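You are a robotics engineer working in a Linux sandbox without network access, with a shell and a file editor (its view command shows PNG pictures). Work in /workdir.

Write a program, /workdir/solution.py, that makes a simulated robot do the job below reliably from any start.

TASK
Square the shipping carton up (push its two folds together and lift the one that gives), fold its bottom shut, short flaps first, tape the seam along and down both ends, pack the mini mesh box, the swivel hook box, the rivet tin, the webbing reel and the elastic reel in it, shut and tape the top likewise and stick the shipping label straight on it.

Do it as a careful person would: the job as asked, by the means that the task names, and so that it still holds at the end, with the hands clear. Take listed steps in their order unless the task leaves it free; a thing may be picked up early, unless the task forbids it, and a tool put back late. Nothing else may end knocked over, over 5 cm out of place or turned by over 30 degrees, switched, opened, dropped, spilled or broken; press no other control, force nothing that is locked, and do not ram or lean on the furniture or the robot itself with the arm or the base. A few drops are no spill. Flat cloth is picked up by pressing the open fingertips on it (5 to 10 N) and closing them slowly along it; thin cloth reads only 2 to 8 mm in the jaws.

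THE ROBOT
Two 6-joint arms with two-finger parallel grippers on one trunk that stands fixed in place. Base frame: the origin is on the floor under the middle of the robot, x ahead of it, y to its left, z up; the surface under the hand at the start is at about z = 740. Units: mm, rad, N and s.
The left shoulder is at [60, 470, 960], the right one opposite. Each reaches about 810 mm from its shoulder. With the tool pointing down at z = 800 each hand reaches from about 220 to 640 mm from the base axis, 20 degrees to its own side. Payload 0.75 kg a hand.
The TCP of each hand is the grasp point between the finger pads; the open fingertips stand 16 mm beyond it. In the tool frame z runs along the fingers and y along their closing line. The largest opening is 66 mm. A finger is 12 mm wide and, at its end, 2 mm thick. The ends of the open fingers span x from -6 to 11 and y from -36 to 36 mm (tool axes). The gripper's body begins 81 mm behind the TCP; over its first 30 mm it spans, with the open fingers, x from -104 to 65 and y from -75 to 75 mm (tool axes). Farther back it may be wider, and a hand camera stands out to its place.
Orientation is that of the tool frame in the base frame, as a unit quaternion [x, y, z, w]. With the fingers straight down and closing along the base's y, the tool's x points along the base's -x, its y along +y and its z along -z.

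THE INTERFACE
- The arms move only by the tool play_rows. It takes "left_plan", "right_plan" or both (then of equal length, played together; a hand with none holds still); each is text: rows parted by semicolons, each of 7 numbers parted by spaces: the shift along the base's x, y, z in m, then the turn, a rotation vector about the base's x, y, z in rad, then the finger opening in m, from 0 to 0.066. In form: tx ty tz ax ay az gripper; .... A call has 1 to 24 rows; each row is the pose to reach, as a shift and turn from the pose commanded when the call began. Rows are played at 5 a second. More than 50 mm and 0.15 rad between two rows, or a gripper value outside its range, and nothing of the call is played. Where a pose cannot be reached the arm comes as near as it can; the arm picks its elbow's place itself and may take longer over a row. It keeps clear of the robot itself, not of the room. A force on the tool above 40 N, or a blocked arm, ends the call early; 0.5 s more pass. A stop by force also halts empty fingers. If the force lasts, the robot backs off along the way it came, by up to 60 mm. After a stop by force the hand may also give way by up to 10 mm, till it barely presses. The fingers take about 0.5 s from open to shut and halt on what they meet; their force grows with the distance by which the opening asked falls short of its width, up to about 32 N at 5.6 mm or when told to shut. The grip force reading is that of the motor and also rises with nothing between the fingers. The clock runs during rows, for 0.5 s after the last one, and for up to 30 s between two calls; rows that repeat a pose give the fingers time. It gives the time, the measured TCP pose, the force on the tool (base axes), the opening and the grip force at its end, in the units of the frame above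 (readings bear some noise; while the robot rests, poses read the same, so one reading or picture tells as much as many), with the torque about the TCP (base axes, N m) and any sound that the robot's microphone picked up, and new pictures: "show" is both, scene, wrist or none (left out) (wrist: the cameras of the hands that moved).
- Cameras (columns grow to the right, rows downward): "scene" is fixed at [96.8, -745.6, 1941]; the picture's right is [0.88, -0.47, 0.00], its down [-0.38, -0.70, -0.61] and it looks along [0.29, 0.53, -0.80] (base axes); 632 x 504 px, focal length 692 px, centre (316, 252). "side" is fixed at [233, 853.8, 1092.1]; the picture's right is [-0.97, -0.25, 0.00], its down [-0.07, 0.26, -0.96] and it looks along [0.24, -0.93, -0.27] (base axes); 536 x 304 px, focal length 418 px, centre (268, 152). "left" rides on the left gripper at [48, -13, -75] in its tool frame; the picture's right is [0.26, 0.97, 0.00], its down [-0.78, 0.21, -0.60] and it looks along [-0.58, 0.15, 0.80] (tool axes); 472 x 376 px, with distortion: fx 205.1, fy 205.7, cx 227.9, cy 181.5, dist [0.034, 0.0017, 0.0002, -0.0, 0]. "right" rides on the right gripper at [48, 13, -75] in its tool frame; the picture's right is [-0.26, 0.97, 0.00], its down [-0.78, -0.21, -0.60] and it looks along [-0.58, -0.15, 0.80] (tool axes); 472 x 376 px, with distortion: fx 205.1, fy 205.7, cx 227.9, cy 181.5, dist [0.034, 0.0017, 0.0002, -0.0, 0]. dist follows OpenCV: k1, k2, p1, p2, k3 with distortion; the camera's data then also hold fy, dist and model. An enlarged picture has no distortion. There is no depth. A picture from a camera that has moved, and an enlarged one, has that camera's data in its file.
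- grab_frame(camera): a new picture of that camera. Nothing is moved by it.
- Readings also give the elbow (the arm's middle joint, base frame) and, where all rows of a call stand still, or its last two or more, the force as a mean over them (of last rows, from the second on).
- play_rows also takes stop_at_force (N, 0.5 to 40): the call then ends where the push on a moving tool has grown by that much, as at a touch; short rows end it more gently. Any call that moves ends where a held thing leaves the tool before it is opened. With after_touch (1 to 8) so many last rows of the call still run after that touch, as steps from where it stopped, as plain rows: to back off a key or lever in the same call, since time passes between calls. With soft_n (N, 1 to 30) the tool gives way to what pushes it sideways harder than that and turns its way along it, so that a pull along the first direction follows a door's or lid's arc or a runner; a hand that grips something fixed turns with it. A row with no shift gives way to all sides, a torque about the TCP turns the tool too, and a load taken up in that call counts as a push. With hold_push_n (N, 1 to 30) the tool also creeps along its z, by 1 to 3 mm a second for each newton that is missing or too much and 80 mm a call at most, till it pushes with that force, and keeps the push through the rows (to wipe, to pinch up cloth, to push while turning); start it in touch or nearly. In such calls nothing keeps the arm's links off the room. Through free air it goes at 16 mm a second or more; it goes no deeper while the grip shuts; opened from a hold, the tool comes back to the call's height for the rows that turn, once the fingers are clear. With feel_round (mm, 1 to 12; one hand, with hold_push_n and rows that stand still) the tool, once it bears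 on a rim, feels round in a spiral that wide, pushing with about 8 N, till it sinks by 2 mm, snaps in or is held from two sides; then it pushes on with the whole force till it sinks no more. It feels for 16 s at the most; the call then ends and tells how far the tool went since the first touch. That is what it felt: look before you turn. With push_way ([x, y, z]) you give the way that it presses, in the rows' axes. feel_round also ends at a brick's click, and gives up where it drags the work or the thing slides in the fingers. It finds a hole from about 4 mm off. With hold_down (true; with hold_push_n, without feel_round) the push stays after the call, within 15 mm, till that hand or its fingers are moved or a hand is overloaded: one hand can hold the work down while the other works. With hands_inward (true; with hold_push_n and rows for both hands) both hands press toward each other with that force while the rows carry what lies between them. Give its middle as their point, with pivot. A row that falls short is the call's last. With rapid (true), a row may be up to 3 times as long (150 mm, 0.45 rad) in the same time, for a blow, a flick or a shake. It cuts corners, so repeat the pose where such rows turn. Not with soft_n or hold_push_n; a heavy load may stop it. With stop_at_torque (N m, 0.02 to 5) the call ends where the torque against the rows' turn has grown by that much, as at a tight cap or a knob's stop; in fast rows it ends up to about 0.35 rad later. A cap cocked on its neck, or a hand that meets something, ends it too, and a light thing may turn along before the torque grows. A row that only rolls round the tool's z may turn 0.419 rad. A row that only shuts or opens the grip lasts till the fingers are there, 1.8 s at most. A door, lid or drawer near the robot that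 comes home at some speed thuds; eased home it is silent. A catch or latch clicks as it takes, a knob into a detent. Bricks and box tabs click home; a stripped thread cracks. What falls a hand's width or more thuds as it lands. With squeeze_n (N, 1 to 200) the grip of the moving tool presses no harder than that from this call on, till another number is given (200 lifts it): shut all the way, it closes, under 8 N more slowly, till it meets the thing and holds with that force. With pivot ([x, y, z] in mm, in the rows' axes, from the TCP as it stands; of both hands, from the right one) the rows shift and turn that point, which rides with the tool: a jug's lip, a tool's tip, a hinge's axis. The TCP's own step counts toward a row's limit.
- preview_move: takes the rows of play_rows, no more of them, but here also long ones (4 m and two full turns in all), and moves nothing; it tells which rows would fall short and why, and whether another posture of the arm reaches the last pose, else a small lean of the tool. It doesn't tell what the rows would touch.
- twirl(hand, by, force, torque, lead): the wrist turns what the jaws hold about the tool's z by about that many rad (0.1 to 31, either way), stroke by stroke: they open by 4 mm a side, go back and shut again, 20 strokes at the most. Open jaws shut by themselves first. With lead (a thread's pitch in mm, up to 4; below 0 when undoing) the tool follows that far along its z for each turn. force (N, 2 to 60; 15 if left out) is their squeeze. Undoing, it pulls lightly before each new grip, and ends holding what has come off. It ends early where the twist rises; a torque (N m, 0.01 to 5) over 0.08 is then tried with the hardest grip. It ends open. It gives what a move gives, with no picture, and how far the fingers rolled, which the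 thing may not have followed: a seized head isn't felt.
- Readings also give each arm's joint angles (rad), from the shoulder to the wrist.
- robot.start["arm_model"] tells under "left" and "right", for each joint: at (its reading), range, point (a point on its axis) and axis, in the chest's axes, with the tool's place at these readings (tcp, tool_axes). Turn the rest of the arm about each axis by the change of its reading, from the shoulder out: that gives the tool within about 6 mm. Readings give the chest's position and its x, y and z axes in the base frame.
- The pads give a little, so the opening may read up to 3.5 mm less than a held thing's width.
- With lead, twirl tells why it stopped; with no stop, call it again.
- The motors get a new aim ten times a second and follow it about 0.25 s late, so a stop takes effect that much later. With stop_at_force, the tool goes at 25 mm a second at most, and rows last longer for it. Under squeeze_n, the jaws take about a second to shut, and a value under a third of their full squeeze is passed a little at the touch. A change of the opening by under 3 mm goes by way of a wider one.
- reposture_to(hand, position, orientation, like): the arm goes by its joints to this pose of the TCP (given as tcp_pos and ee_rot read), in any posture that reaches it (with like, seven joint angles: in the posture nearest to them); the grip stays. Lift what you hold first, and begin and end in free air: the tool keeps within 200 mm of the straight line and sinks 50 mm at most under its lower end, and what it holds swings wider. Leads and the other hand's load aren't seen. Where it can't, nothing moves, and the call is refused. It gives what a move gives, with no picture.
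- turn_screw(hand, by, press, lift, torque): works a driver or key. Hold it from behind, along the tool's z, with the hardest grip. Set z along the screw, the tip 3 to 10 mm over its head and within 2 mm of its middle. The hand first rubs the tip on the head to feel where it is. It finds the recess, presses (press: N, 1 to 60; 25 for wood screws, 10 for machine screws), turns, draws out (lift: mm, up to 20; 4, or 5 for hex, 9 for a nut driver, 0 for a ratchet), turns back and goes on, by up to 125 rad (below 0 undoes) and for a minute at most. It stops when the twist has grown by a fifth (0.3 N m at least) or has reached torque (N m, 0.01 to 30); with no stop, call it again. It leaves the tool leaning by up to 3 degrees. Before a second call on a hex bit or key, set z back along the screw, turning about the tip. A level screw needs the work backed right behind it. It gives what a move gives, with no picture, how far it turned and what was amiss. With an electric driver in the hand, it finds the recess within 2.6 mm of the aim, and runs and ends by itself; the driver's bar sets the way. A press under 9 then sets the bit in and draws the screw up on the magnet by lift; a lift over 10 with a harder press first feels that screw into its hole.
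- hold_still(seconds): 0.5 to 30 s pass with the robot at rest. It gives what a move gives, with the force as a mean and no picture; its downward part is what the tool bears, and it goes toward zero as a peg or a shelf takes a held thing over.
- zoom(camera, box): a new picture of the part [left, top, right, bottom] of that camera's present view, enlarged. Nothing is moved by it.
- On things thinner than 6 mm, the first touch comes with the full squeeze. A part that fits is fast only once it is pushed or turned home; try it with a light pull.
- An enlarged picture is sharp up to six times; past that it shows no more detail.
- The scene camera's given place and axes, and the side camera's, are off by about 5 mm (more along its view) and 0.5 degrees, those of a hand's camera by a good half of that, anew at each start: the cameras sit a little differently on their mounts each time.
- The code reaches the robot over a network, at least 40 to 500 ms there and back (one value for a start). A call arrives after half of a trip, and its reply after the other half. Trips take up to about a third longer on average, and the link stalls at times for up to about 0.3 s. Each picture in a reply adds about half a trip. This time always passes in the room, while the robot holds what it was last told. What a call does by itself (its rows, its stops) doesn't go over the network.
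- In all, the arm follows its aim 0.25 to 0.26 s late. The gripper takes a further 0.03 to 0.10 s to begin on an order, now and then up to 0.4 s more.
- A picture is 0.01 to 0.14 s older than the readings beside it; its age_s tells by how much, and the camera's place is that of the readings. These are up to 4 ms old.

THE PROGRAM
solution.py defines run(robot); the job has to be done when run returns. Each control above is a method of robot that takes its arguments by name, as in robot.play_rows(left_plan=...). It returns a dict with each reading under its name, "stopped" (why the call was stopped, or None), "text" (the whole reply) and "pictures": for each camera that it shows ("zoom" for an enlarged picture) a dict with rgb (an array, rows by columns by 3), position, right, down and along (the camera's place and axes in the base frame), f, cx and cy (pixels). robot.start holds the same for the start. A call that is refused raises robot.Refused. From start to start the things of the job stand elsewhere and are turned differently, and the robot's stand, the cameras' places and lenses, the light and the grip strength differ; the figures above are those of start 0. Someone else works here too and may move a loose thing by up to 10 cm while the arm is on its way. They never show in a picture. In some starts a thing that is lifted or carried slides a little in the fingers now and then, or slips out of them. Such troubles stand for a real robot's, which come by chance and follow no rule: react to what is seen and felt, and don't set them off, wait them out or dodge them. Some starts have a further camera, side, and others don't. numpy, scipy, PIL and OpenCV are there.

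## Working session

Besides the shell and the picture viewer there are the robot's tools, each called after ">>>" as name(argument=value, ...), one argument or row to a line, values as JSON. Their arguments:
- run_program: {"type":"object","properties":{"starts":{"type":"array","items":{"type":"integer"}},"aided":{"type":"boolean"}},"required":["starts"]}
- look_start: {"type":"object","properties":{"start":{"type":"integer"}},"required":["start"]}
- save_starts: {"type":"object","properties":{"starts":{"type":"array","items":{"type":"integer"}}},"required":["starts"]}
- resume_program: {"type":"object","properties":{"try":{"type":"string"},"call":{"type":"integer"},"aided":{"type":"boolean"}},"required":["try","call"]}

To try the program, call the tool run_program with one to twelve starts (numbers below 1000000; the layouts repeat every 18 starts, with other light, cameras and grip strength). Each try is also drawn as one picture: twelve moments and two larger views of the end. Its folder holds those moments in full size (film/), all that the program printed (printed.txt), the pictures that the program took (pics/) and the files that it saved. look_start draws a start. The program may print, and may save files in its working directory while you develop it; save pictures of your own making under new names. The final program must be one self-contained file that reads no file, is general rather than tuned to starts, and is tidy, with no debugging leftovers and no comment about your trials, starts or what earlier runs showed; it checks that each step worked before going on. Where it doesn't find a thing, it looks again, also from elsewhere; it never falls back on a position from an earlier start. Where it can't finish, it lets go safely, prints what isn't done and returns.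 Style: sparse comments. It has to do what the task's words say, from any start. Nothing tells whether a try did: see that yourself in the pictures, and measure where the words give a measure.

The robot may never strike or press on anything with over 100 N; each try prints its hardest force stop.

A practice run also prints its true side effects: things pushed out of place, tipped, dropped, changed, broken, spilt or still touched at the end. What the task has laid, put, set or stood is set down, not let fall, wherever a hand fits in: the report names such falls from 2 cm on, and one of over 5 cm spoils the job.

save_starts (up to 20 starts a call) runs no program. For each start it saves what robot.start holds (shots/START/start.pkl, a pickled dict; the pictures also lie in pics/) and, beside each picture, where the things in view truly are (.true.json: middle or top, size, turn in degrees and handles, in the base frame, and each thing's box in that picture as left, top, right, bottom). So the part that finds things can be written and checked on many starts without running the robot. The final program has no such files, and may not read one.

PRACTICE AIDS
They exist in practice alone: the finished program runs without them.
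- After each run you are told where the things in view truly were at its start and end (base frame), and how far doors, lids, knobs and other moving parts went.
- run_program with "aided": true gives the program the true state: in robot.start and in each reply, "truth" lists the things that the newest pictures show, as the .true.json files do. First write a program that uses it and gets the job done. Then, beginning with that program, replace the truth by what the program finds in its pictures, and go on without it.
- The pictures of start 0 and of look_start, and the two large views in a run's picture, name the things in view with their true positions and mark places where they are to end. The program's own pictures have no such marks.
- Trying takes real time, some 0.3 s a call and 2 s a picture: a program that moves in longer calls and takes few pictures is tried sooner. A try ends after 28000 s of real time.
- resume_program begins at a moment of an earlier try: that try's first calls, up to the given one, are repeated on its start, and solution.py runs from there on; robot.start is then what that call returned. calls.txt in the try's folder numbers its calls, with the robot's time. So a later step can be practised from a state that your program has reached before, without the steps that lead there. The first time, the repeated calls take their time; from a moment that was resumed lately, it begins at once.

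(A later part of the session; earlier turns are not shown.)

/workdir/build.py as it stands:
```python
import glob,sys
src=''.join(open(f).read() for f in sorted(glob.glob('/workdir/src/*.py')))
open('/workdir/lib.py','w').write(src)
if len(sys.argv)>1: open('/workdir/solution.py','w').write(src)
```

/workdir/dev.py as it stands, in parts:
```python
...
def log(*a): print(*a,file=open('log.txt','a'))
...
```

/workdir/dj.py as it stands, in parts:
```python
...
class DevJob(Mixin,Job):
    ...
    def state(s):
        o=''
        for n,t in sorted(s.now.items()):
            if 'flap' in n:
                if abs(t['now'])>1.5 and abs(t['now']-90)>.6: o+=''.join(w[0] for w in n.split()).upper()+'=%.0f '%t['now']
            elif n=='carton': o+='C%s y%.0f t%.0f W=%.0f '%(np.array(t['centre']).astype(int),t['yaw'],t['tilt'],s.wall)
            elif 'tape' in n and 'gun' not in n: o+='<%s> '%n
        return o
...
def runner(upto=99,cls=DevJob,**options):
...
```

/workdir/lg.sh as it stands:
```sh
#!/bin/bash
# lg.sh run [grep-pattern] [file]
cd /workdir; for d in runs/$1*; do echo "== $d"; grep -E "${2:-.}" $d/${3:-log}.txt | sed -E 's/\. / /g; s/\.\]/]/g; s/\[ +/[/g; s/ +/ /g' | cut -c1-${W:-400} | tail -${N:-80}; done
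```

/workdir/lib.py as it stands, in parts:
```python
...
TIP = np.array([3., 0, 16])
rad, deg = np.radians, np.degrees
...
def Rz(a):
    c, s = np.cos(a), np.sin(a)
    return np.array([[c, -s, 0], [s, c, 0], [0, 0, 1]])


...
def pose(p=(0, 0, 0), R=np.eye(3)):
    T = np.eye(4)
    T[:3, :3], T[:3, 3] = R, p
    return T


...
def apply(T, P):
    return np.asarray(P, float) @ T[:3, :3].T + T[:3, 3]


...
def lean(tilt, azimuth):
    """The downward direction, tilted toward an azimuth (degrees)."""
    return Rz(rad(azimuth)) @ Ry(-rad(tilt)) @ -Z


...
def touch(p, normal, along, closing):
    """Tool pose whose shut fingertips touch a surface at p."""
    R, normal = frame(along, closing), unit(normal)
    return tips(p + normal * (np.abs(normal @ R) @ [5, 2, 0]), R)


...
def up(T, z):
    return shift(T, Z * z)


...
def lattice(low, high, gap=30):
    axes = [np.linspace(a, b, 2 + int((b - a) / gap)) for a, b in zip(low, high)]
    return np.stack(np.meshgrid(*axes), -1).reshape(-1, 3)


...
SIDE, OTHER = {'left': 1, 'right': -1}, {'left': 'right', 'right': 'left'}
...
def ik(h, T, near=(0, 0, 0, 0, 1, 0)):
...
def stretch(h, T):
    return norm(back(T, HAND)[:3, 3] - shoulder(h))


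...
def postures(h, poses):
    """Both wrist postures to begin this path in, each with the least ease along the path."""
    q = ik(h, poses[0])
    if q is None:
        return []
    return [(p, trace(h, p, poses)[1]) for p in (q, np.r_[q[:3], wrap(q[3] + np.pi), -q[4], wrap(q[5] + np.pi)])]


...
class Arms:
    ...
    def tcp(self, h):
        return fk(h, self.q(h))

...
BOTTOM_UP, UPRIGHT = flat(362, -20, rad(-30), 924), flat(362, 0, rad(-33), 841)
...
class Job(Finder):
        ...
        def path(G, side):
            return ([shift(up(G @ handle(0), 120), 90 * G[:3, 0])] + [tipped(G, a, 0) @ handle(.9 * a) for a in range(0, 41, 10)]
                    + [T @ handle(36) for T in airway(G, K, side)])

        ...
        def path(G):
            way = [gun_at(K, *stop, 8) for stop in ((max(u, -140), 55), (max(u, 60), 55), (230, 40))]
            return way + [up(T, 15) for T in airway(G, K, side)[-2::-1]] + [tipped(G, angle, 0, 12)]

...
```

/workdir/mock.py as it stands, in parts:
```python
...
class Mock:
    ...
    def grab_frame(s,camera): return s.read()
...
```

```bash
cd /workdir; for s in 31 29 26 33 30 5 25 21 35 32 34; do N=60 W=260 ./lg.sh 093_start$s "stand:13(06|09|10|11)" trace; done; cat src/a_geom.py
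```

```text
== runs/093_start31
259.3 stand:1306 l p[393 139 848] e[-2 1 0] r1 F[-3 1 4] g66 | r p[391 -151 852] e[-1 1 1] r1 F[-1 -0 1] g0 | C[393 -9 742] y-90 t0 W=93 
268.8 stand:1309 l p[403 120 848] e[7 3 -0] r1 F[2 5 2] g66 | r p[397 -133 847] e[5 -2 -1] r1 F[-0 -6 -0] g0 | C[399 -1 742] y-90 t0 W=90 
278.0 stand:1310 l p[260 52 888] e[-5 -9 -2] r2 F[-6 8 1] g66 | r p[482 -67 884] e[0 -2 -6] r1 F[-4 -8 0] g0 | C[309 -57 883] y-13 t88 W=56 
281.0 stand:1311 l p[256 70 881] e[5 2 1] r1 F[1 -6 -4] g66 | r p[487 -63 878] e[-8 10 -2] r2 F[-4 -2 2] g0 | C[314 -55 876] y-15 t90 W=62 
== runs/093_start29
210.9 stand:1306 l p[390 137 848] e[-2 1 0] r0 F[-3 1 4] g66 | r p[394 -155 852] e[-0 -1 1] r1 F[-3 -2 2] g0 | C[401 -14 742] y-90 t0 W=93 
217.4 stand:1309 l p[399 116 848] e[5 1 0] r1 F[-2 9 4] g66 | r p[400 -135 847] e[6 -2 -1] r1 F[0 -8 -5] g0 | C[407 -9 742] y-90 t0 W=90 
225.0 stand:1310 l p[261 52 887] e[-4 -9 -3] r2 F[-8 10 1] g66 | r p[484 -70 884] e[3 -6 -7] r2 F[-2 -8 1] g0 | C[330 -90 881] y-23 t88 W=82 
226.8 stand:1311 l p[257 69 883] e[6 1 2] r1 F[1 -5 -4] g66 | r p[479 -58 879] e[-16 15 -1] r2 F[-9 -5 1] g0 | C[321 -59 876] y-17 t90 W=64 
== runs/093_start26
232.9 stand:1306 l p[388 140 849] e[-1 1 1] r0 F[-1 2 4] g66 | r p[389 -152 851] e[-1 -0 -0] r0 F[-4 -2 2] g0 | C[396 -17 742] y-90 t0 W=93 
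237.2 stand:1309 l p[395 118 847] e[4 0 -1] r1 F[-1 7 -3] g66 | r p[396 -130 848] e[5 0 -0] r1 F[0 -7 1] g0 | C[401 -9 742] y-89 t0 W=90 
245.4 stand:1310 l p[262 52 888] e[-3 -9 -2] r2 F[-7 9 0] g66 | r p[483 -68 883] e[2 -3 -8] r1 F[-2 -8 0] g0 | C[320 -106 880] y-31 t88 W=91 
247.6 stand:1311 l p[256 71 882] e[5 2 2] r1 F[-0 -7 -4] g66 | r p[482 -61 880] e[-13 12 0] r2 F[-9 -4 2] g0 | C[318 -95 876] y-33 t90 W=93 
== runs/093_start33
209.0 stand:1306 l p[393 138 848] e[-0 1 -0] r0 F[-2 0 3] g66 | r p[389 -152 851] e[0 2 0] r0 F[-2 -1 2] g0 | C[398 -12 742] y-92 t0 W=93 
212.6 stand:1309 l p[401 116 847] e[6 1 -1] r2 F[3 6 -6] g66 | r p[395 -134 847] e[5 -1 -1] r1 F[-4 -10 2] g0 | C[404 -6 742] y-91 t0 W=90 
220.3 stand:1310 l p[261 50 889] e[-4 -10 -1] r2 F[-8 10 1] g66 | r p[484 -71 882] e[2 -6 -8] r2 F[-2 -9 2] g0 | C[322 -99 880] y-29 t88 W=89 
222.2 stand:1311 l p[257 71 881] e[6 2 0] r1 F[1 -6 -4] g66 | r p[481 -59 881] e[-14 14 1] r2 F[-11 -4 2] g0 | C[321 -85 876] y-30 t90 W=90 
== runs/093_start30
220.3 stand:1306 l p[385 154 849] e[-0 1 1] r0 F[-2 0 4] g66 | r p[384 -139 852] e[-2 -0 1] r0 F[-5 -2 2] g0 | C[393 3 742] y-89 t0 W=93 
227.1 stand:1309 l p[393 131 848] e[5 0 0] r1 F[1 7 2] g66 | r p[391 -116 849] e[5 0 1] r1 F[-3 -6 2] g0 | C[398 12 742] y-90 t0 W=90 
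235.0 stand:1310 l p[261 53 886] e[-3 -8 -4] r1 F[-7 9 1] g66 | r p[484 -69 881] e[2 -5 -9] r2 F[-2 -8 1] g0 | C[322 -100 881] y-30 t89 W=90 
236.8 stand:1311 l p[254 69 883] e[4 0 3] r0 F[0 -5 -3] g66 | r p[482 -59 881] e[-13 14 1] r2 F[-9 -4 1] g0 | C[317 -89 876] y-31 t90 W=92 
== runs/093_start5
221.8 stand:1306 l p[386 139 849] e[-3 0 1] r0 F[-2 2 4] g66 | r p[390 -151 852] e[-0 1 1] r0 F[-5 -3 3] g0 | C[393 -14 742] y-90 t0 W=93 
227.0 stand:1309 l p[395 117 845] e[4 -0 -2] r1 F[1 6 -7] g66 | r p[396 -130 848] e[6 1 0] r1 F[-0 -7 3] g0 | C[398 -6 742] y-89 t0 W=90 
235.0 stand:1310 l p[263 51 892] e[-2 -9 2] r2 F[-6 9 2] g66 | r p[483 -69 882] e[2 -4 -8] r2 F[-2 -8 1] g0 | C[317 -105 881] y-32 t88 W=92 
237.0 stand:1311 l p[255 69 881] e[4 1 1] r1 F[1 -6 -4] g66 | r p[481 -60 878] e[-13 13 -2] r2 F[-9 -4 1] g0 | C[314 -94 876] y-33 t90 W=94 
== runs/093_start25
216.5 stand:1306 l p[392 143 846] e[-0 1 -2] r0 F[-2 1 4] g66 | r p[389 -145 855] e[0 4 4] r1 F[2 0 3] g0 | C[393 -9 742] y-90 t0 W=93 
225.3 stand:1309 l p[399 121 848] e[5 0 0] r1 F[1 6 -2] g66 | r p[394 -127 848] e[5 0 0] r1 F[-0 -7 0] g0 | C[399 -3 742] y-90 t0 W=90 
233.4 stand:1310 l p[261 51 888] e[-4 -10 -2] r2 F[-7 10 1] g66 | r p[485 -70 881] e[3 -5 -9] r2 F[-2 -8 1] g0 | C[319 -103 882] y-30 t89 W=90 
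235.7 stand:1311 l p[256 73 880] e[5 4 0] r1 F[1 -6 -4] g66 | r p[480 -59 881] e[-15 14 1] r2 F[-10 -4 2] g0 | C[314 -89 876] y-31 t90 W=92 
== runs/093_start21
204.0 stand:1306 l p[390 142 848] e[-2 2 0] r0 F[-3 2 3] g66 | r p[393 -148 852] e[-0 2 1] r1 F[-0 1 2] g0 | C[392 -14 742] y-90 t0 W=93 
209.9 stand:1309 l p[399 119 847] e[5 1 -1] r1 F[-1 7 -1] g66 | r p[398 -130 848] e[5 -1 -0] r1 F[-0 -7 2] g0 | C[398 -6 742] y-89 t0 W=90 
217.8 stand:1310 l p[262 55 887] e[-3 -6 -3] r2 F[-8 11 1] g66 | r p[482 -69 883] e[0 -5 -7] r1 F[-2 -8 0] g0 | C[315 -103 879] y-32 t88 W=92 
219.5 stand:1311 l p[255 69 883] e[4 0 3] r1 F[1 -6 -4] g66 | r p[484 -62 878] e[-11 11 -2] r1 F[-9 -4 2] g0 | C[313 -94 876] y-33 t90 W=94 
== runs/093_start35
219.0 stand:1306 l p[395 138 850] e[3 -0 2] r0 F[-3 2 4] g66 | r p[385 -151 854] e[-2 1 3] r0 F[2 -0 2] g0 | C[391 -12 742] y-91 t0 W=93 
226.4 stand:1309 l p[399 118 848] e[6 1 0] r1 F[-1 8 7] g66 | r p[394 -133 847] e[6 -2 -1] r1 F[1 -7 -4] g0 | C[398 -7 742] y-91 t0 W=90 
234.3 stand:1310 l p[260 54 883] e[-5 -6 -7] r2 F[-7 10 0] g66 | r p[481 -70 883] e[-0 -5 -8] r1 F[-1 -7 -0] g0 | C[315 -100 879] y-30 t88 W=89 
236.0 stand:1311 l p[257 70 881] e[6 2 1] r1 F[0 -6 -5] g66 | r p[482 -59 878] e[-13 13 -2] r2 F[-10 -5 2] g0 | C[315 -89 876] y-30 t90 W=90 
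== runs/093_start32
221.0 stand:1306 l p[397 139 849] e[2 -0 1] r0 F[-3 1 4] g66 | r p[388 -152 852] e[-2 0 1] r0 F[-3 -2 2] g0 | C[399 -16 742] y-91 t0 W=93 
225.6 stand:1309 l p[401 117 847] e[5 -0 -1] r1 F[1 6 3] g66 | r p[395 -130 848] e[4 1 0] r1 F[-1 -6 1] g0 | C[404 -10 742] y-91 t0 W=90 
233.5 stand:1310 l p[260 50 886] e[-5 -10 -4] r2 F[-9 9 1] g66 | r p[484 -69 883] e[3 -5 -7] r2 F[-0 -7 1] g0 | C[321 -105 878] y-31 t88 W=91 
235.4 stand:1311 l p[258 72 881] e[7 3 1] r1 F[-0 -6 -5] g66 | r p[480 -58 878] e[-14 15 -2] r2 F[-6 -4 2] g0 | C[319 -92 876] y-32 t90 W=92 
== runs/093_start34
237.6 stand:1306 l p[392 137 848] e[-1 1 0] r0 F[-3 2 3] g66 | r p[390 -156 850] e[-1 -1 -1] r0 F[-1 -0 3] g0 | C[391 -15 742] y-90 t0 W=93 
241.8 stand:1309 l p[400 114 847] e[5 1 -1] r1 F[1 7 -5] g66 | r p[398 -135 848] e[6 -1 -0] r1 F[-2 -9 -1] g0 | C[398 -9 743] y-90 t0 W=90 
250.2 stand:1310 l p[261 51 890] e[-4 -10 -0] r2 F[-8 10 2] g66 | r p[484 -69 882] e[2 -4 -8] r2 F[0 -7 0] g0 | C[315 -100 881] y-30 t88 W=90 
252.3 stand:1311 l p[256 71 883] e[5 2 3] r0 F[1 -6 -4] g66 | r p[480 -59 878] e[-15 14 -2] r2 F[-8 -4 1] g0 | C[310 -87 876] y-31 t90 W=91 
"""Squares a flat carton, tapes its bottom, packs it, tapes its top and labels it."""
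import contextlib
import itertools

import cv2
import numpy as np
from scipy.optimize import least_squares
from scipy.spatial import cKDTree
from scipy.spatial.transform import Rotation

TABLE = 740.
X, Y, Z = np.eye(3)
TIP = np.array([3., 0, 16])
rad, deg = np.radians, np.degrees
norm, inv = np.linalg.norm, np.linalg.inv


class Failed(Exception):
    pass


class Slipped(Failed):
    pass


# ---------------------------------------------------------------- geometry

def unit(v):
    return np.asarray(v, float) / norm(v)


def rot(v):
    return Rotation.from_rotvec(v).as_matrix()


def rotvec(R):
    return Rotation.from_matrix(R[:3, :3]).as_rotvec()


def Rx(a):
    c, s = np.cos(a), np.sin(a)
    return np.array([[1, 0, 0], [0, c, -s], [0, s, c]])


def Ry(a):
    c, s = np.cos(a), np.sin(a)
    return np.array([[c, 0, s], [0, 1, 0], [-s, 0, c]])


def Rz(a):
    c, s = np.cos(a), np.sin(a)
    return np.array([[c, -s, 0], [s, c, 0], [0, 0, 1]])


def wrap(a, period=2 * np.pi):
    return (a + period / 2) % period - period / 2


def pose(p=(0, 0, 0), R=np.eye(3)):
    T = np.eye(4)
    T[:3, :3], T[:3, 3] = R, p
    return T


def flat(x, y, yaw, z=TABLE):
    return pose([x, y, z], Rz(yaw))


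def heading(T):
    return np.arctan2(T[1, 0], T[0, 0])


def apply(T, P):
    return np.asarray(P, float) @ T[:3, :3].T + T[:3, 3]


def frame(z, y):
    z = unit(z)
    x = unit(np.cross(y, z))
    return np.column_stack([x, np.cross(z, x), z])


def lean(tilt, azimuth):
    """The downward direction, tilted toward an azimuth (degrees)."""
    return Rz(rad(azimuth)) @ Ry(-rad(tilt)) @ -Z


def camera_pose(picture):
    return pose(picture['position'], np.column_stack([picture[k] for k in ('right', 'down', 'along')]))


def tips(p, R):
    """Tool pose with the point between the fingertips at p."""
    return pose(np.asarray(p, float) - R @ TIP, R)


def touch(p, normal, along, closing):
    """Tool pose whose shut fingertips touch a surface at p."""
    R, normal = frame(along, closing), unit(normal)
    return tips(p + normal * (np.abs(normal @ R) @ [5, 2, 0]), R)


def shift(T, d):
    return pose(T[:3, 3] + d, T[:3, :3])


def up(T, z):
    return shift(T, Z * z)


def back(T, d):
    return shift(T, -d * T[:3, 2])


def apart(A, B):
    return norm(B[:3, 3] - A[:3, 3]), norm(rotvec(B[:3, :3] @ A[:3, :3].T))


def close(A, B, distance, angle):
    return np.all(np.array(apart(A, B)) < [distance, angle])


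def blend(A, B, t):
    return pose(A[:3, 3] + t * (B[:3, 3] - A[:3, 3]), rot(t * rotvec(B[:3, :3] @ A[:3, :3].T)) @ A[:3, :3])


def lattice(low, high, gap=30):
    axes = [np.linspace(a, b, 2 + int((b - a) / gap)) for a, b in zip(low, high)]
    return np.stack(np.meshgrid(*axes), -1).reshape(-1, 3)


# ---------------------------------------------------------------- kinematics

SIDE, OTHER = {'left': 1, 'right': -1}, {'left': 'right', 'right': 'left'}
LIMITS = np.array([[-3.05, 3.05], [-1.815, 1.22], [0.035, 3.107], [-3.05, 3.05], [-1.83, 2.2], [-3.05, 3.05]])
UPPER, FORE, HAND, CRANK = 305.9, 300., 200., 0.1974


def shoulder(h):
    return np.array([60, 470 * SIDE[h], 960.])


def links(h, q):
    """Elbow, wrist and tool pose at the joint angles q."""
    s = -SIDE[h]
    A = Rz(s * q[0])
    elbow = shoulder(h) + A @ Ry(q[1] + CRANK)[:, 2] * UPPER
    B = A @ Ry(q[1] + q[2])
    wrist = elbow + B[:, 2] * FORE
    R = B @ Rz(s * q[3]) @ Ry(q[4]) @ Rz(s * q[5])
    return elbow, wrist, pose(wrist + R[:, 2] * HAND, R)


def fk(h, q):
    return links(h, q)[2]


def ik(h, T, near=(0, 0, 0, 0, 1, 0)):
    s = -SIDE[h]
    d = T[:3, 3] - T[:3, 2] * HAND - shoulder(h)
    n = norm(d)
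    if not 60 < n < UPPER + FORE - 1:
        return None
    turn, lean = np.arctan2(d[1], d[0]), np.arctan2(np.hypot(d[0], d[1]), d[2])
    a = lean - np.arccos((UPPER ** 2 + n * n - FORE ** 2) / (2 * UPPER * n))
    f = lean + np.arccos((FORE ** 2 + n * n - UPPER ** 2) / (2 * FORE * n))
    M = (Rz(turn) @ Ry(f)).T @ T[:3, :3]
    both = [np.array([s * turn, a - CRANK, f - a + CRANK, s * np.arctan2(k * M[1, 2], k * M[0, 2]),
                      k * np.arccos(np.clip(M[2, 2], -1, 1)), s * np.arctan2(k * M[2, 1], -k * M[2, 0])]) for k in (1, -1)]
    return min(both, key=lambda q: np.abs(q - near)[3:5].sum())


def stretch(h, T):
    return norm(back(T, HAND)[:3, 3] - shoulder(h))


def drawn_in(h, T, reach=590):
    """The pose, brought a little nearer where the arm would be all but straight."""
    arm = back(T, HAND)[:3, 3] - shoulder(h)
    return shift(T, -unit(arm) * np.clip(norm(arm) - reach, 0, 30))


def ease(h, q):
    """How far a posture is from the joint limits, full stretch and a straight wrist (rad)."""
    if q is None:
        return -1.
    return min((q - LIMITS[:, 0]).min(), (LIMITS[:, 1] - q).min(), q[2] - CRANK - .2, abs(q[4]) - .15)


def trace(h, q, poses):
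    """The last posture and the least ease on the straight way through these poses."""
    worst, last = 9., fk(h, q)
    for T in poses:
        d, a = apart(last, T)
        n = int(max(d / 30, a / .12)) + 1
        for i in range(n):
            nxt = ik(h, blend(last, T, (i + 1) / n), q)
            if nxt is None or np.abs(nxt - q).max() > 1:
                return q, -1.
            q, worst = nxt, min(worst, ease(h, nxt))
        last = T
    return q, worst


def postures(h, poses):
    """Both wrist postures to begin this path in, each with the least ease along the path."""
    q = ik(h, poses[0])
    if q is None:
        return []
    return [(p, trace(h, p, poses)[1]) for p in (q, np.r_[q[:3], wrap(q[3] + np.pi), -q[4], wrap(q[5] + np.pi)])]


def comfort(h, poses):
    return max([e for q, e in postures(h, poses)], default=-1.)


def easiest(h, paths):
    """The first of these paths that the arm follows with ease, or else the least awkward one."""
    return max(paths, key=lambda path: min(comfort(h, path), .25) - max(0, max(stretch(h, T) for T in path) - 565) / 100)


def jacobian(h, q):
    """Shift (mm) and turn of the TCP for each joint's turn."""
    T = fk(h, q)
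    moved = [fk(h, q + 1e-5 * e) for e in np.eye(6)]
    return np.array([np.r_[M[:3, 3] - T[:3, 3], rotvec(M @ inv(T))] for M in moved]).T / 1e-5
```

```bash
cd /workdir; grep -H "MARK 4" runs/*/log.txt | sed -E 's/runs\///; s/\/log.txt:MARK 4 t [0-9.]+ real [0-9]+ cpu [0-9]+//' | tr -s ' ' | awk '{printf "%s | ", $0} NR%2==0{print ""}'; cat dev.py; cat rs.sh; cat pp.py
```

```text
079_start0 C[310 -60 876] y-39 t90 W=93  | 079_start12 C[311 -59 876] y-40 t90 W=94  | 
079_start16 C[307 -64 876] y-40 t90 W=95  | 079_start3 C[306 -68 876] y-40 t90 W=94  | 
079_start9 C[314 -63 876] y-38 t90 W=93  | 083_start0 C[320 -58 876] y-34 t90 W=91  | 
083_start13 C[315 -61 876] y-36 t90 W=92  | 083_start16 C[313 -63 876] y-38 t90 W=93  | 
083_start3 C[314 -69 876] y-38 t90 W=94  | 084_start0 C[314 -61 876] y-38 t90 W=94  | 
084_start13 C[312 -61 876] y-35 t90 W=92  | 084_start16 C[312 -62 876] y-37 t90 W=92  | 
085_start0 C[315 -61 876] y-37 t90 W=92  | 085_start13 C[314 -60 876] y-36 t90 W=92  | 
085_start16 C[311 -62 876] y-38 t90 W=94  | 086_start0 C[318 -84 876] y-32 t90 W=93  | 
086_start13 C[318 -50 876] y-16 t90 W=63  | 086_start3 C[ 287 -115 876] y-47 t90 W=101  | 
086_start7 C[320 -83 876] y-28 t90 W=88  | 086_start9 C[330 -49 876] y-9 t90 W=63  | 
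087_start9 C[320 -56 876] y-12 t90 W=62  | 088_start1 C[312 -89 876] y-30 t90 W=90  | 
088_start12 C[318 -85 876] y-31 t90 W=90  | 088_start13 C[312 -87 876] y-28 t90 W=88  | 
088_start3 C[316 -94 876] y-32 t90 W=94  | 088_start5 C[312 -93 876] y-30 t90 W=90  | 
088_start9 C[315 -85 876] y-28 t90 W=88  | 092_start10 C[317 -90 876] y-31 t90 W=90  | 
092_start2 C[317 -90 876] y-30 t90 W=91  | 092_start4 C[317 -90 876] y-32 t90 W=93  | 
092_start5 C[315 -93 876] y-31 t90 W=92  | 092_start6 C[319 -89 876] y-29 t90 W=90  | 
092_start9 C[315 -90 876] y-32 t90 W=92  | 093_start19 C[311 -54 876] y-17 t90 W=63  | 
093_start21 C[313 -94 876] y-33 t90 W=94  | 093_start25 C[314 -89 876] y-31 t90 W=92  | 
093_start26 C[318 -95 876] y-33 t90 W=93  | 093_start29 C[321 -59 876] y-17 t90 W=64  | 
093_start30 C[317 -89 876] y-31 t90 W=92  | 093_start31 C[314 -55 876] y-15 t90 W=62  | 
093_start32 C[319 -92 876] y-32 t90 W=92  | 093_start33 C[321 -85 876] y-30 t90 W=90  | 
093_start34 C[310 -87 876] y-31 t90 W=91  | 093_start35 C[315 -89 876] y-30 t90 W=90  | 
093_start5 C[314 -94 876] y-33 t90 W=94  | import os,pickle,traceback
os.system('python3 /workdir/build.py') if not os.environ.get('NOBUILD') and os.getcwd()=='/workdir' else None
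from lib import *
import lib
np.set_printoptions(precision=1,suppress=True,linewidth=200)
def log(*a): print(*a,file=open('log.txt','a'))
def cframe(c): return flat(*c['centre'][:2],rad(c['yaw']))
MOCK=[]
class Mixin:
    def devinit(s):
        s.watched=['carton'];s.T={};s.S={};s.up(s.robot.start)
        if s.robot.start['clock']>1:
            d=pickle.load(open('/workdir/resume.pkl','rb'));T=s.T;s.__dict__.update(d);s.T={**s.T,**T};log('resumed')
    def up(s,r):
        s.now={t['name'].replace('shipping carton ','').replace('shipping ',''):t for t in r.get('truth') or []};s.T.update(s.now)
    def snap(s,tag='',cams=('scene',)):
        seen={}
        for c in cams: s.up(s.robot.grab_frame(camera=c));seen.update(s.now)
        s.now=seen;o=f'[{tag}] t={s.last["clock"]} '
        for n,t in sorted(seen.items()):
            if 'now' in t:
                if 'flap' not in n or abs(t['now'])>1.5: o+=''.join(w[0] for w in n.split()).upper()+f'={t["now"]:.0f} '
            elif n in s.watched: o+=f'{n}{np.array(t.get("centre",t.get("top"))).astype(int)}y{t.get("yaw")}t{t.get("tilt")} '
        log(o)
    def st(s,hs=('left','right'),ref=None):
        o=''
        for h in hs:
            T=s.tcp(h);C=(ref or s.goal)[h]
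            o+=f'{h[0]} p{T[:3,3].round()} e{T[:3,3]-C[:3,3]} r{deg(apart(T,C)[1]):.1f} F{np.array(s.last[h+"_wrist_force"]).round()} g{s.width(h)} | '
        log('   ',o)
    def mark(s,tag):
        s.last=s.robot.hold_still(seconds=0.5);s.qq={h:s.q(h) for h in SIDE}
        pickle.dump({k:v for k,v in s.__dict__.items() if k not in('robot','last')},open(f'mark_{tag}.pkl','wb'));log('MARK',tag,'t',s.last['clock'],'call',s.robot._n-1)
    def play(s,*a,**k):
        ok=super().play(*a,**k)
        if not ok: log('STOP',s.last['clock'],str(s.last['stopped'])[:100],*[(s.tcp(h)[:3,3].round(),s.q(h).round(2).tolist()) for h in a[1]])
        elif any(apart(s.tcp(h),s.cmd[h])[1]>.12 for h in a[1]) or 'short' in s.last.get('text','')[:400]: log('OFF',s.last['clock'],[round(deg(apart(s.tcp(h),s.cmd[h])[1])) for h in a[1]],'short' in s.last.get('text','')[:400])
        return ok
    def zoomat(b,h,p,r):
        if h in SIDE or h not in b.S: b.S[h]=b.robot.grab_frame(camera=h)['pictures'][h]
        c=b.S[h];d=np.array(p)-c['position'];z=d@c['along'];u=c['cx']+c['f']*(d@c['right'])/z;v=c['cy']+c['f']*(d@c['down'])/z
        k=c['f']*r/z;H,W=c['rgb'].shape[:2]
        try: r=b.robot.zoom(camera=h,box=[int(x) for x in np.clip([u-k*1.25,v-k,u+k*1.25,v+k],0,[W,H,W,H])]);b.up(r);return r['pictures']['zoom']
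        except b.robot.Refused as e: log('zoom refused',e)
class Dev(Mixin,Arms):
    def __init__(s,robot): super().__init__(robot);s.devinit()
def guard(f):
    def run(robot):
        try: f(robot)
        except Exception: log(traceback.format_exc()[-900:])
    return run
def gun_truth(g,R0):
    d=unit(np.array(g['centre'])-g['handles'][0]);e=unit([93,17,0])
    f=lambda r:np.r_[(rot(r)@R0)@e-d,np.arccos((rot(r)@R0)[2,2])-np.radians(g['tilt']),0.05*r]
    R=rot(least_squares(f,np.zeros(3)).x)@R0
    return pose(np.array(g['centre'])+R@[141.5,-50.5,0],R)
#!/bin/bash
# rs.sh rundir tag : copies the mark and prints the call number
cd /workdir; d=runs/$1; cp $d/mark_$2.pkl resume.pkl; t=$(grep "MARK $2 " $d/log.txt | awk '{print $4}'); grep " $t s hold_still" $d/calls.txt
import sys,pickle
from lib import *
np.set_printoptions(precision=1,suppress=True,linewidth=200)
def plays(run):
    f=open(f'/workdir/runs/{run}/plays.pkl','rb')
    try:
        while 1: yield pickle.load(f)
    except EOFError: pass
if __name__=='__main__':
    a,b=map(float,sys.argv[2:4])
    for p in plays(sys.argv[1]):
        l=p['last']
        if a<=l['clock']<=b:
            o='%.1f %s %s '%(l['clock'],p['at'],l['stopped'] or '')
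            for h in p['hands']:
                q=np.delete(l[h+'_joint angles'],2);T=fk(h,q);o+='%s p%s e%s r%.0f q%s w%s s%.0f F%s| '%(h[0],T[:3,3].round(),(T-p['cmd'][h])[:3,3].round(),deg(apart(T,p['cmd'][h])[1]),deg(q).round(),back(T,200)[:3,3].round(),stretch(h,T),np.round(l[h+'_wrist_force']))
            print(o.replace('.]',']').replace('. ',' '))
            if len(sys.argv)>4: print('   ',l['text'][:int(sys.argv[4])].replace('\n',' / '))
```

```bash
cd /workdir; cat > t7.py <<'E'
from lib import *
np.set_printoptions(precision=1,suppress=True,linewidth=200)
last=BOTTOM_UP@pose([0,21,-46])
rail=lattice([-20,-76,-97],[20,76,-71],5);cube=lattice([46,3,-87],[66,23,-67],5);d4=lattice([-110,-26,-139],[-60,26,-99],10)
for tilt in (60,66,72,78):
  for dev in (24,28,32,36.6):
    for roll in (0,-10,10):
      T=touch(122*X,X,lean(tilt,180-dev),Y)@pose(R=Rz(rad(roll)))
      W=up(last,12)@T
      c=[]
      for P in (rail,cube):
          Q=apply(T,P);Q=Q[(np.abs(Q[:,1]+21)<97)];c.append((Q[:,0]-122).min())
      q=max(postures('right',[W]),key=lambda e:e[1])
      print(tilt,dev,roll,np.round(c),'stretch %.0f ease %.2f'%(stretch('right',W),q[1]),'D405 low %.0f'%apply(W,d4)[:,2].min(),deg(ik('right',W)).round())
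E
python3 t7.py
```

```text
60 24 0 [40. 36.] stretch 591 ease 0.13 D405 low 847 [25. 62. 37. 59. 94. 64.]
60 24 -10 [47. 33.] stretch 591 ease 0.13 D405 low 848 [25. 62. 37. 59. 94. 54.]
60 24 10 [35. 40.] stretch 591 ease 0.13 D405 low 849 [25. 62. 37. 59. 94. 74.]
60 28 0 [35. 33.] stretch 578 ease 0.21 D405 low 847 [25. 58. 46. 59. 89. 60.]
60 28 -10 [41. 30.] stretch 578 ease 0.21 D405 low 849 [25. 58. 46. 59. 89. 50.]
60 28 10 [29. 38.] stretch 578 ease 0.21 D405 low 848 [25. 58. 46. 59. 89. 70.]
60 32 0 [29. 30.] stretch 565 ease 0.28 D405 low 847 [25. 54. 54. 60. 84. 56.]
60 32 -10 [36. 26.] stretch 565 ease 0.28 D405 low 850 [25. 54. 54. 60. 84. 46.]
60 32 10 [24. 35.] stretch 565 ease 0.28 D405 low 848 [25. 54. 54. 60. 84. 66.]
60 36.6 0 [22. 26.] stretch 550 ease 0.34 D405 low 848 [25. 50. 61. 62. 78. 52.]
60 36.6 -10 [29. 21.] stretch 550 ease 0.34 D405 low 851 [25. 50. 61. 62. 78. 42.]
60 36.6 10 [17. 32.] stretch 550 ease 0.34 D405 low 847 [25. 50. 61. 62. 78. 62.]
66 24 0 [43. 46.] stretch 591 ease 0.09 D405 low 831 [25. 65. 37. 64. 96. 65.]
66 24 -10 [48. 42.] stretch 591 ease 0.09 D405 low 832 [25. 65. 37. 64. 96. 55.]
66 24 10 [39. 50.] stretch 591 ease 0.09 D405 low 833 [25. 65. 37. 64. 96. 75.]
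66 28 0 [36. 43.] stretch 578 ease 0.18 D405 low 831 [24. 60. 46. 65. 90. 60.]
66 28 -10 [42. 39.] stretch 578 ease 0.18 D405 low 832 [24. 60. 46. 65. 90. 50.]
66 28 10 [32. 48.] stretch 578 ease 0.18 D405 low 833 [24. 60. 46. 65. 90. 70.]
66 32 0 [30. 39.] stretch 564 ease 0.24 D405 low 831 [24. 56. 54. 66. 85. 56.]
66 32 -10 [35. 35.] stretch 564 ease 0.24 D405 low 833 [24. 56. 54. 66. 85. 46.]
66 32 10 [26. 45.] stretch 564 ease 0.24 D405 low 832 [24. 56. 54. 66. 85. 66.]
66 36.6 0 [23. 35.] stretch 549 ease 0.31 D405 low 831 [24. 52. 62. 68. 80. 51.]
66 36.6 -10 [28. 30.] stretch 549 ease 0.31 D405 low 834 [24. 52. 62. 68. 80. 41.]
66 36.6 10 [19. 41.] stretch 549 ease 0.31 D405 low 832 [24. 52. 62. 68. 80. 61.]
72 24 0 [45. 54.] stretch 592 ease 0.05 D405 low 816 [24. 67. 36. 70. 97. 66.]
72 24 -10 [48. 50.] stretch 592 ease 0.05 D405 low 816 [24. 67. 36. 70. 97. 56.]
72 24 10 [42. 59.] stretch 592 ease 0.05 D405 low 817 [24. 67. 36. 70. 97. 76.]
72 28 0 [38. 52.] stretch 578 ease 0.14 D405 low 815 [24. 62. 46. 70. 92. 61.]
72 28 -10 [42. 47.] stretch 578 ease 0.14 D405 low 816 [24. 62. 46. 70. 92. 51.]
72 28 10 [35. 57.] stretch 578 ease 0.14 D405 low 818 [24. 62. 46. 70. 92. 71.]
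72 32 0 [31. 49.] stretch 564 ease 0.21 D405 low 815 [23. 58. 54. 72. 87. 57.]
72 32 -10 [35. 43.] stretch 564 ease 0.21 D405 low 816 [23. 58. 54. 72. 87. 47.]
72 32 10 [29. 54.] stretch 564 ease 0.21 D405 low 818 [23. 58. 54. 72. 87. 67.]
72 36.6 0 [23. 44.] stretch 548 ease 0.27 D405 low 815 [23. 54. 62. 74. 82. 52.]
72 36.6 -10 [27. 38.] stretch 548 ease 0.27 D405 low 817 [23. 54. 62. 74. 82. 42.]
72 36.6 10 [21. 51.] stretch 548 ease 0.27 D405 low 817 [23. 54. 62. 74. 82. 62.]
78 24 0 [46. 63.] stretch 594 ease -0.00 D405 low 802 [23. 70. 34. 75. 99. 68.]
78 24 -10 [49. 59.] stretch 594 ease -0.00 D405 low 800 [23. 70. 34. 75. 99. 58.]
78 24 10 [45. 68.] stretch 594 ease -0.00 D405 low 802 [23. 70. 34. 75. 99. 78.]
78 28 0 [39. 60.] stretch 579 ease 0.09 D405 low 801 [23. 65. 45. 76. 94. 62.]
78 28 -10 [41. 55.] stretch 579 ease 0.09 D405 low 801 [23. 65. 45. 76. 94. 52.]
78 28 10 [38. 66.] stretch 579 ease 0.09 D405 low 802 [23. 65. 45. 76. 94. 72.]
78 32 0 [32. 57.] stretch 565 ease 0.16 D405 low 801 [23. 61. 54. 77. 90. 58.]
78 32 -10 [34. 52.] stretch 565 ease 0.16 D405 low 801 [23. 61. 54. 77. 90. 48.]
78 32 10 [31. 63.] stretch 565 ease 0.16 D405 low 802 [23. 61. 54. 77. 90. 68.]
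78 36.6 0 [24. 53.] stretch 548 ease 0.23 D405 low 801 [23. 57. 62. 79. 85. 53.]
78 36.6 -10 [26. 47.] stretch 548 ease 0.23 D405 low 801 [23. 57. 62. 79. 85. 43.]
78 36.6 10 [23. 60.] stretch 548 ease 0.23 D405 low 803 [23. 57. 62. 79. 85. 63.]
```

```bash
cd /workdir; ./rs.sh 093_start19 3; python3 pp.py 093_start19 246 264; python3 pp.py 093_start26 235 248; cat > solution.py <<'E'
import sys;sys.path.insert(0,'/workdir')
from dj import *
class J(DevJob):
    def play(s,rows,grips,**k):
        if not k.get('hands_inward') or len(rows)<10: return super().play(rows,grips,**k)
        for part in np.array_split(rows,PARTS):
            ok=super().play(list(part),grips,**k)
            s.up(s.robot.grab_frame(camera='scene'));c=s.T['carton']
            log(s.state(),[apply(s.tcp(h),TIP).round() for h in SIDE],[np.round(s.last[h+'_wrist_force']) for h in SIDE])
        return ok
PARTS=8
run=runner(4,J,SNAP=('stand',))
E
```

```text
133 233.4 s hold_still
246.7 stand:1306  l p[377 149 839] e[-0  2  3] r0 q[ 25  42 127 -53 -81 -80] w[333 344 849] s321 F[-2  1  3]| r p[ 400 -174  862] e[-0 -1  5] r0 q[ 20  26 120  90  54  41] w[ 393 -349  958] s355 F[-3 -2  2]| 
248.2 stand:1308  l p[379 129 838] e[-1 -0  4] r1 q[ 28  43 125 -50 -80 -79] w[334 324 847] s331 F[-3  1  4]| r p[ 400 -155  856] e[-3 -0  2] r0 q[ 23  27 118  92  53  40] w[ 393 -330  952] s361 F[-4 -2  2]| 
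251.0 stand:1309  l p[384 126 839] e[12  9 -1] r2 q[ 28  43 124 -49 -79 -79] w[336 320 847] s334 F[ 2  4 -1]| r p[ 405 -152  857] e[ 10 -11  -0] r2 q[ 23  28 117  93  52  41] w[ 396 -328  953] s365 F[-2 -6  1]| 
259.2 stand:1310  l p[245  47 896] e[-11 -11  -4] r2 q[ 83  16 125  80 -42 -45] w[101 142 998] s333 F[-6  8  0]| r p[496 -81 898] e[ 23 -19   2] r4 q[24 51 61 66 78 51] w[ 561 -247  988] s549 F[-2 -8  1]| 
261.3 stand:1311  l p[239  69 888] e[ 5  1 -3] r1 q[ 84  15 129  78 -44 -40] w[ 93 160 989] s313 F[ 1 -5 -4]| r p[496 -74 894] e[-12  15   8] r1 q[25 53 57 64 80 51] w[ 566 -236  987] s558 F[-9 -4  1]| 
263.4 stand:1312  l p[194  88 966] e[-1 -2 -5] r1 q[ 92  -0 131  96 -48 -58] w[  49  183 1065] s305 F[ 0 -2 -4]| r p[ 529 -132  970] e[  4  -1 -10] r1 q[18 50 50 63 90 58] w[ 596 -297 1061] s573 F[ 7  3 -4]| 
237.2 stand:1309  l p[398 139 852] e[10 11 -4] r2 q[ 27  42 126 -45 -83 -79] w[335 328 848] s329 F[-1  7 -3]| r p[ 382 -146  842] e[ 11 -10   1] r2 q[ 25  28 117  87  51  44] w[ 390 -314  951] s365 F[ 0 -7  1]| 
245.4 stand:1310  l p[258  67 897] e[-11  -9  -3] r2 q[ 82  16 125  86 -45 -47] w[ 105  143 1000] s332 F[-7  9  0]| r p[484 -83 871] e[ 22 -19   0] r4 q[26 52 61 58 77 53] w[ 554 -233  983] s549 F[-2 -8  0]| 
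247.6 stand:1311  l p[253  86 891] e[ 6  1 -1] r1 q[ 83  15 129  84 -47 -41] w[ 97 161 992] s313 F[-0 -7 -4]| r p[484 -76 868] e[-13  13   8] r2 q[26 54 58 57 79 53] w[ 559 -223  981] s557 F[-9 -4  2]| 
```

>>> resume_program(
  try="093_start19",
  call=133,
  aided=true,
)

```text
start 19: the program ran to its end; ended at 292 s after 41 calls; force stops 0; side effects: picking tray was pushed out of place; picture: runs/094_start19/film.png
truly, at the start (base frame, mm): shipping carton middle [426.0, 79.0, 742.0], turned -89.0 degrees; mini mesh box middle [742.0, 366.0, 762.0], turned -78.0 degrees; shipping carton inside top [382.0, 78.0, 828.0], turned -89.0 degrees; swivel hook box middle [650.0, 392.0, 757.0], turned -78.0 degrees; rivet tin middle [671.0, 292.0, 756.0], turned -78.0 degrees; webbing reel middle [564.0, 378.0, 759.0], turned -78.0 degrees; elastic reel middle [585.0, 281.0, 765.0], turned -78.0 degrees; shipping label middle [690.0, -325.0, 815.0], turned -92.0 degrees; shipping carton back bottom flap middle [336.0, -93.0, 752.0], turned to 0.0 degrees (shut 90.0, open 0.0); picking tray middle [654.0, 347.0, 746.0], turned -78.0 degrees; shipping carton right bottom flap middle [341.0, -128.0, 745.0], turned to -0.0 degrees (shut 90.0, open 0.0); shipping carton back wall middle [430.0, -91.0, 752.0], turned to 178.0 degrees (shut 90.0, open 0.0); shipping carton front bottom flap middle [333.0, 77.0, 742.0], turned to 0.0 degrees (shut 90.0, open 0.0); shipping carton right wall middle [431.0, -126.0, 745.0], turned to 2.0 degrees (shut 90.0, open 0.0); shipping carton left bottom flap middle [336.0, 112.0, 749.0], turned to 0.0 degrees (shut 90.0, open 0.0); shipping carton left wall middle [426.0, 114.0, 749.0], turned to 2.0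 degrees (shut 90.0, open 0.0)
truly, at the end (base frame, mm): shipping carton middle [313.0, -86.0, 876.0], turned -30.0 degrees; mini mesh box middle [581.0, 455.0, 762.0], turned -77.0 degrees; shipping carton inside top [357.0, -11.0, 921.0], turned -30.0 degrees; swivel hook box middle [488.0, 480.0, 757.0], turned -78.0 degrees; rivet tin middle [510.0, 380.0, 756.0], turned -78.0 degrees; webbing reel middle [402.0, 466.0, 759.0], turned -77.0 degrees; elastic reel middle [424.0, 368.0, 765.0], turned -77.0 degrees; shipping label middle [690.0, -325.0, 815.0], turned -92.0 degrees; shipping carton front bottom flap middle [313.0, -86.0, 970.0], turned to 0.1 degrees (shut 90.0, open 0.0); shipping carton left bottom flap middle [251.0, 50.0, 966.0], turned to 0.0 degrees (shut 90.0, open 0.0); shipping carton back bottom flap middle [399.0, 65.0, 970.0], turned to 0.0 degrees (shut 90.0, open 0.0); shipping carton right bottom flap middle [462.0, -72.0, 966.0], turned to 0.0 degrees (shut 90.0, open 0.0); shipping carton left wall middle [251.0, 50.0, 876.0], turned to 90.3 degrees (shut 90.0, open 0.0); shipping carton back wall middle [399.0, 65.0, 876.0], turned to 89.7 degrees (shut 90.0, open 0.0); shipping carton right wall middle [462.0, -71.0, 876.0], turned to 90.3 degrees (shut 90.0, open 0.0); shipping carton front top flap middle [313.0, -86.0, 783.0], turned to 0.1 degrees (shut 90.0, open 0.0)
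truly, parts that move: shipping carton back bottom flap turns from 90 (shut) to 0 (open) degrees: 0 at the start, 0 to 0 on the way, 0 at the end; shipping carton right bottom flap turns from 90 (shut) to 0 (open) degrees: -0 at the start, -0 to -0 on the way, 0 at the end; shipping carton back wall turns from 90 (shut) to 0 (open) degrees: 178 at the start, 45 to 178 on the way, 89.7 at the end; shipping carton front bottom flap turns from 90 (shut) to 0 (open) degrees: 0 at the start, 0 to 0.1 on the way, 0.1 at the end; shipping carton right wall turns from 90 (shut) to 0 (open) degrees: 2 at the start, 2 to 135 on the way, 90.3 at the end; shipping carton left bottom flap turns from 90 (shut) to 0 (open) degrees: 0 at the start, 0 to 0 on the way, 0 at the end; shipping carton left wall turns from 90 (shut) to 0 (open) degrees: 2 at the start, 2 to 135 on the way, 90.3 at the end; shipping carton left top flap turns from 90 (shut) to 0 (open) degrees: 0 at the start, 0 to 0 on the way, 0 at the end
```

```bash
cd /workdir; ./lg.sh 094_start19
```

```text
== runs/094_start19
resumed
C[367 -4 788] y-89 t16 W=88 [array([395., 115., 890]), array([395., -134., 892])] [array([3., 6., -6]), array([-0., -6., -6])]
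C[339 -7 828] y-90 t35 W=90 [array([402., 114., 915]), array([401., -135., 918])] [array([-0., 9., -5]), array([0., -6., -4])]
C[314 -10 861] y-89 t56 W=89 [array([405., 112., 921]), array([406., -138., 926])] [array([0., 9., -6]), array([-5., -11., 1])]
C[300 -11 883] y-89 t76 W=89 [array([407., 111., 910]), array([409., -139., 913])] [array([-6., 9., 1]), array([-5., -8., 1])]
C[295 -20 887] y-85 t91 W=91 [array([397., 112., 885]), array([418., -137., 891])] [array([4., 3., -5]), array([-4., -7., 1])]
C[294 -55 884] y-64 t90 W=90 [array([341., 100., 885]), array([450., -125., 887])] [array([1., 4., -5]), array([-2., -10., 0])]
C[304 -83 882] y-44 t89 W=90 [array([291., 76., 888]), array([473., -97., 884])] [array([-7., 9., 2]), array([-2., -8., 1])]
C[316 -96 880] y-29 t89 W=89 [array([261., 53., 888]), array([482., -67., 883])] [array([-7., 9., 2]), array([-1., -7., 1])]
 see_carton:1332 find carton left+right 0.97 at[356 -10] err[0.6 -4.1 0 ] -0.3 v[-1 0 -1 -0 -0 1] true[-0 0 0 0 0 0]
MARK 4 t 292.2 real 45 cpu 1 C[313 -86 876] y-30 t90 W=90 
```

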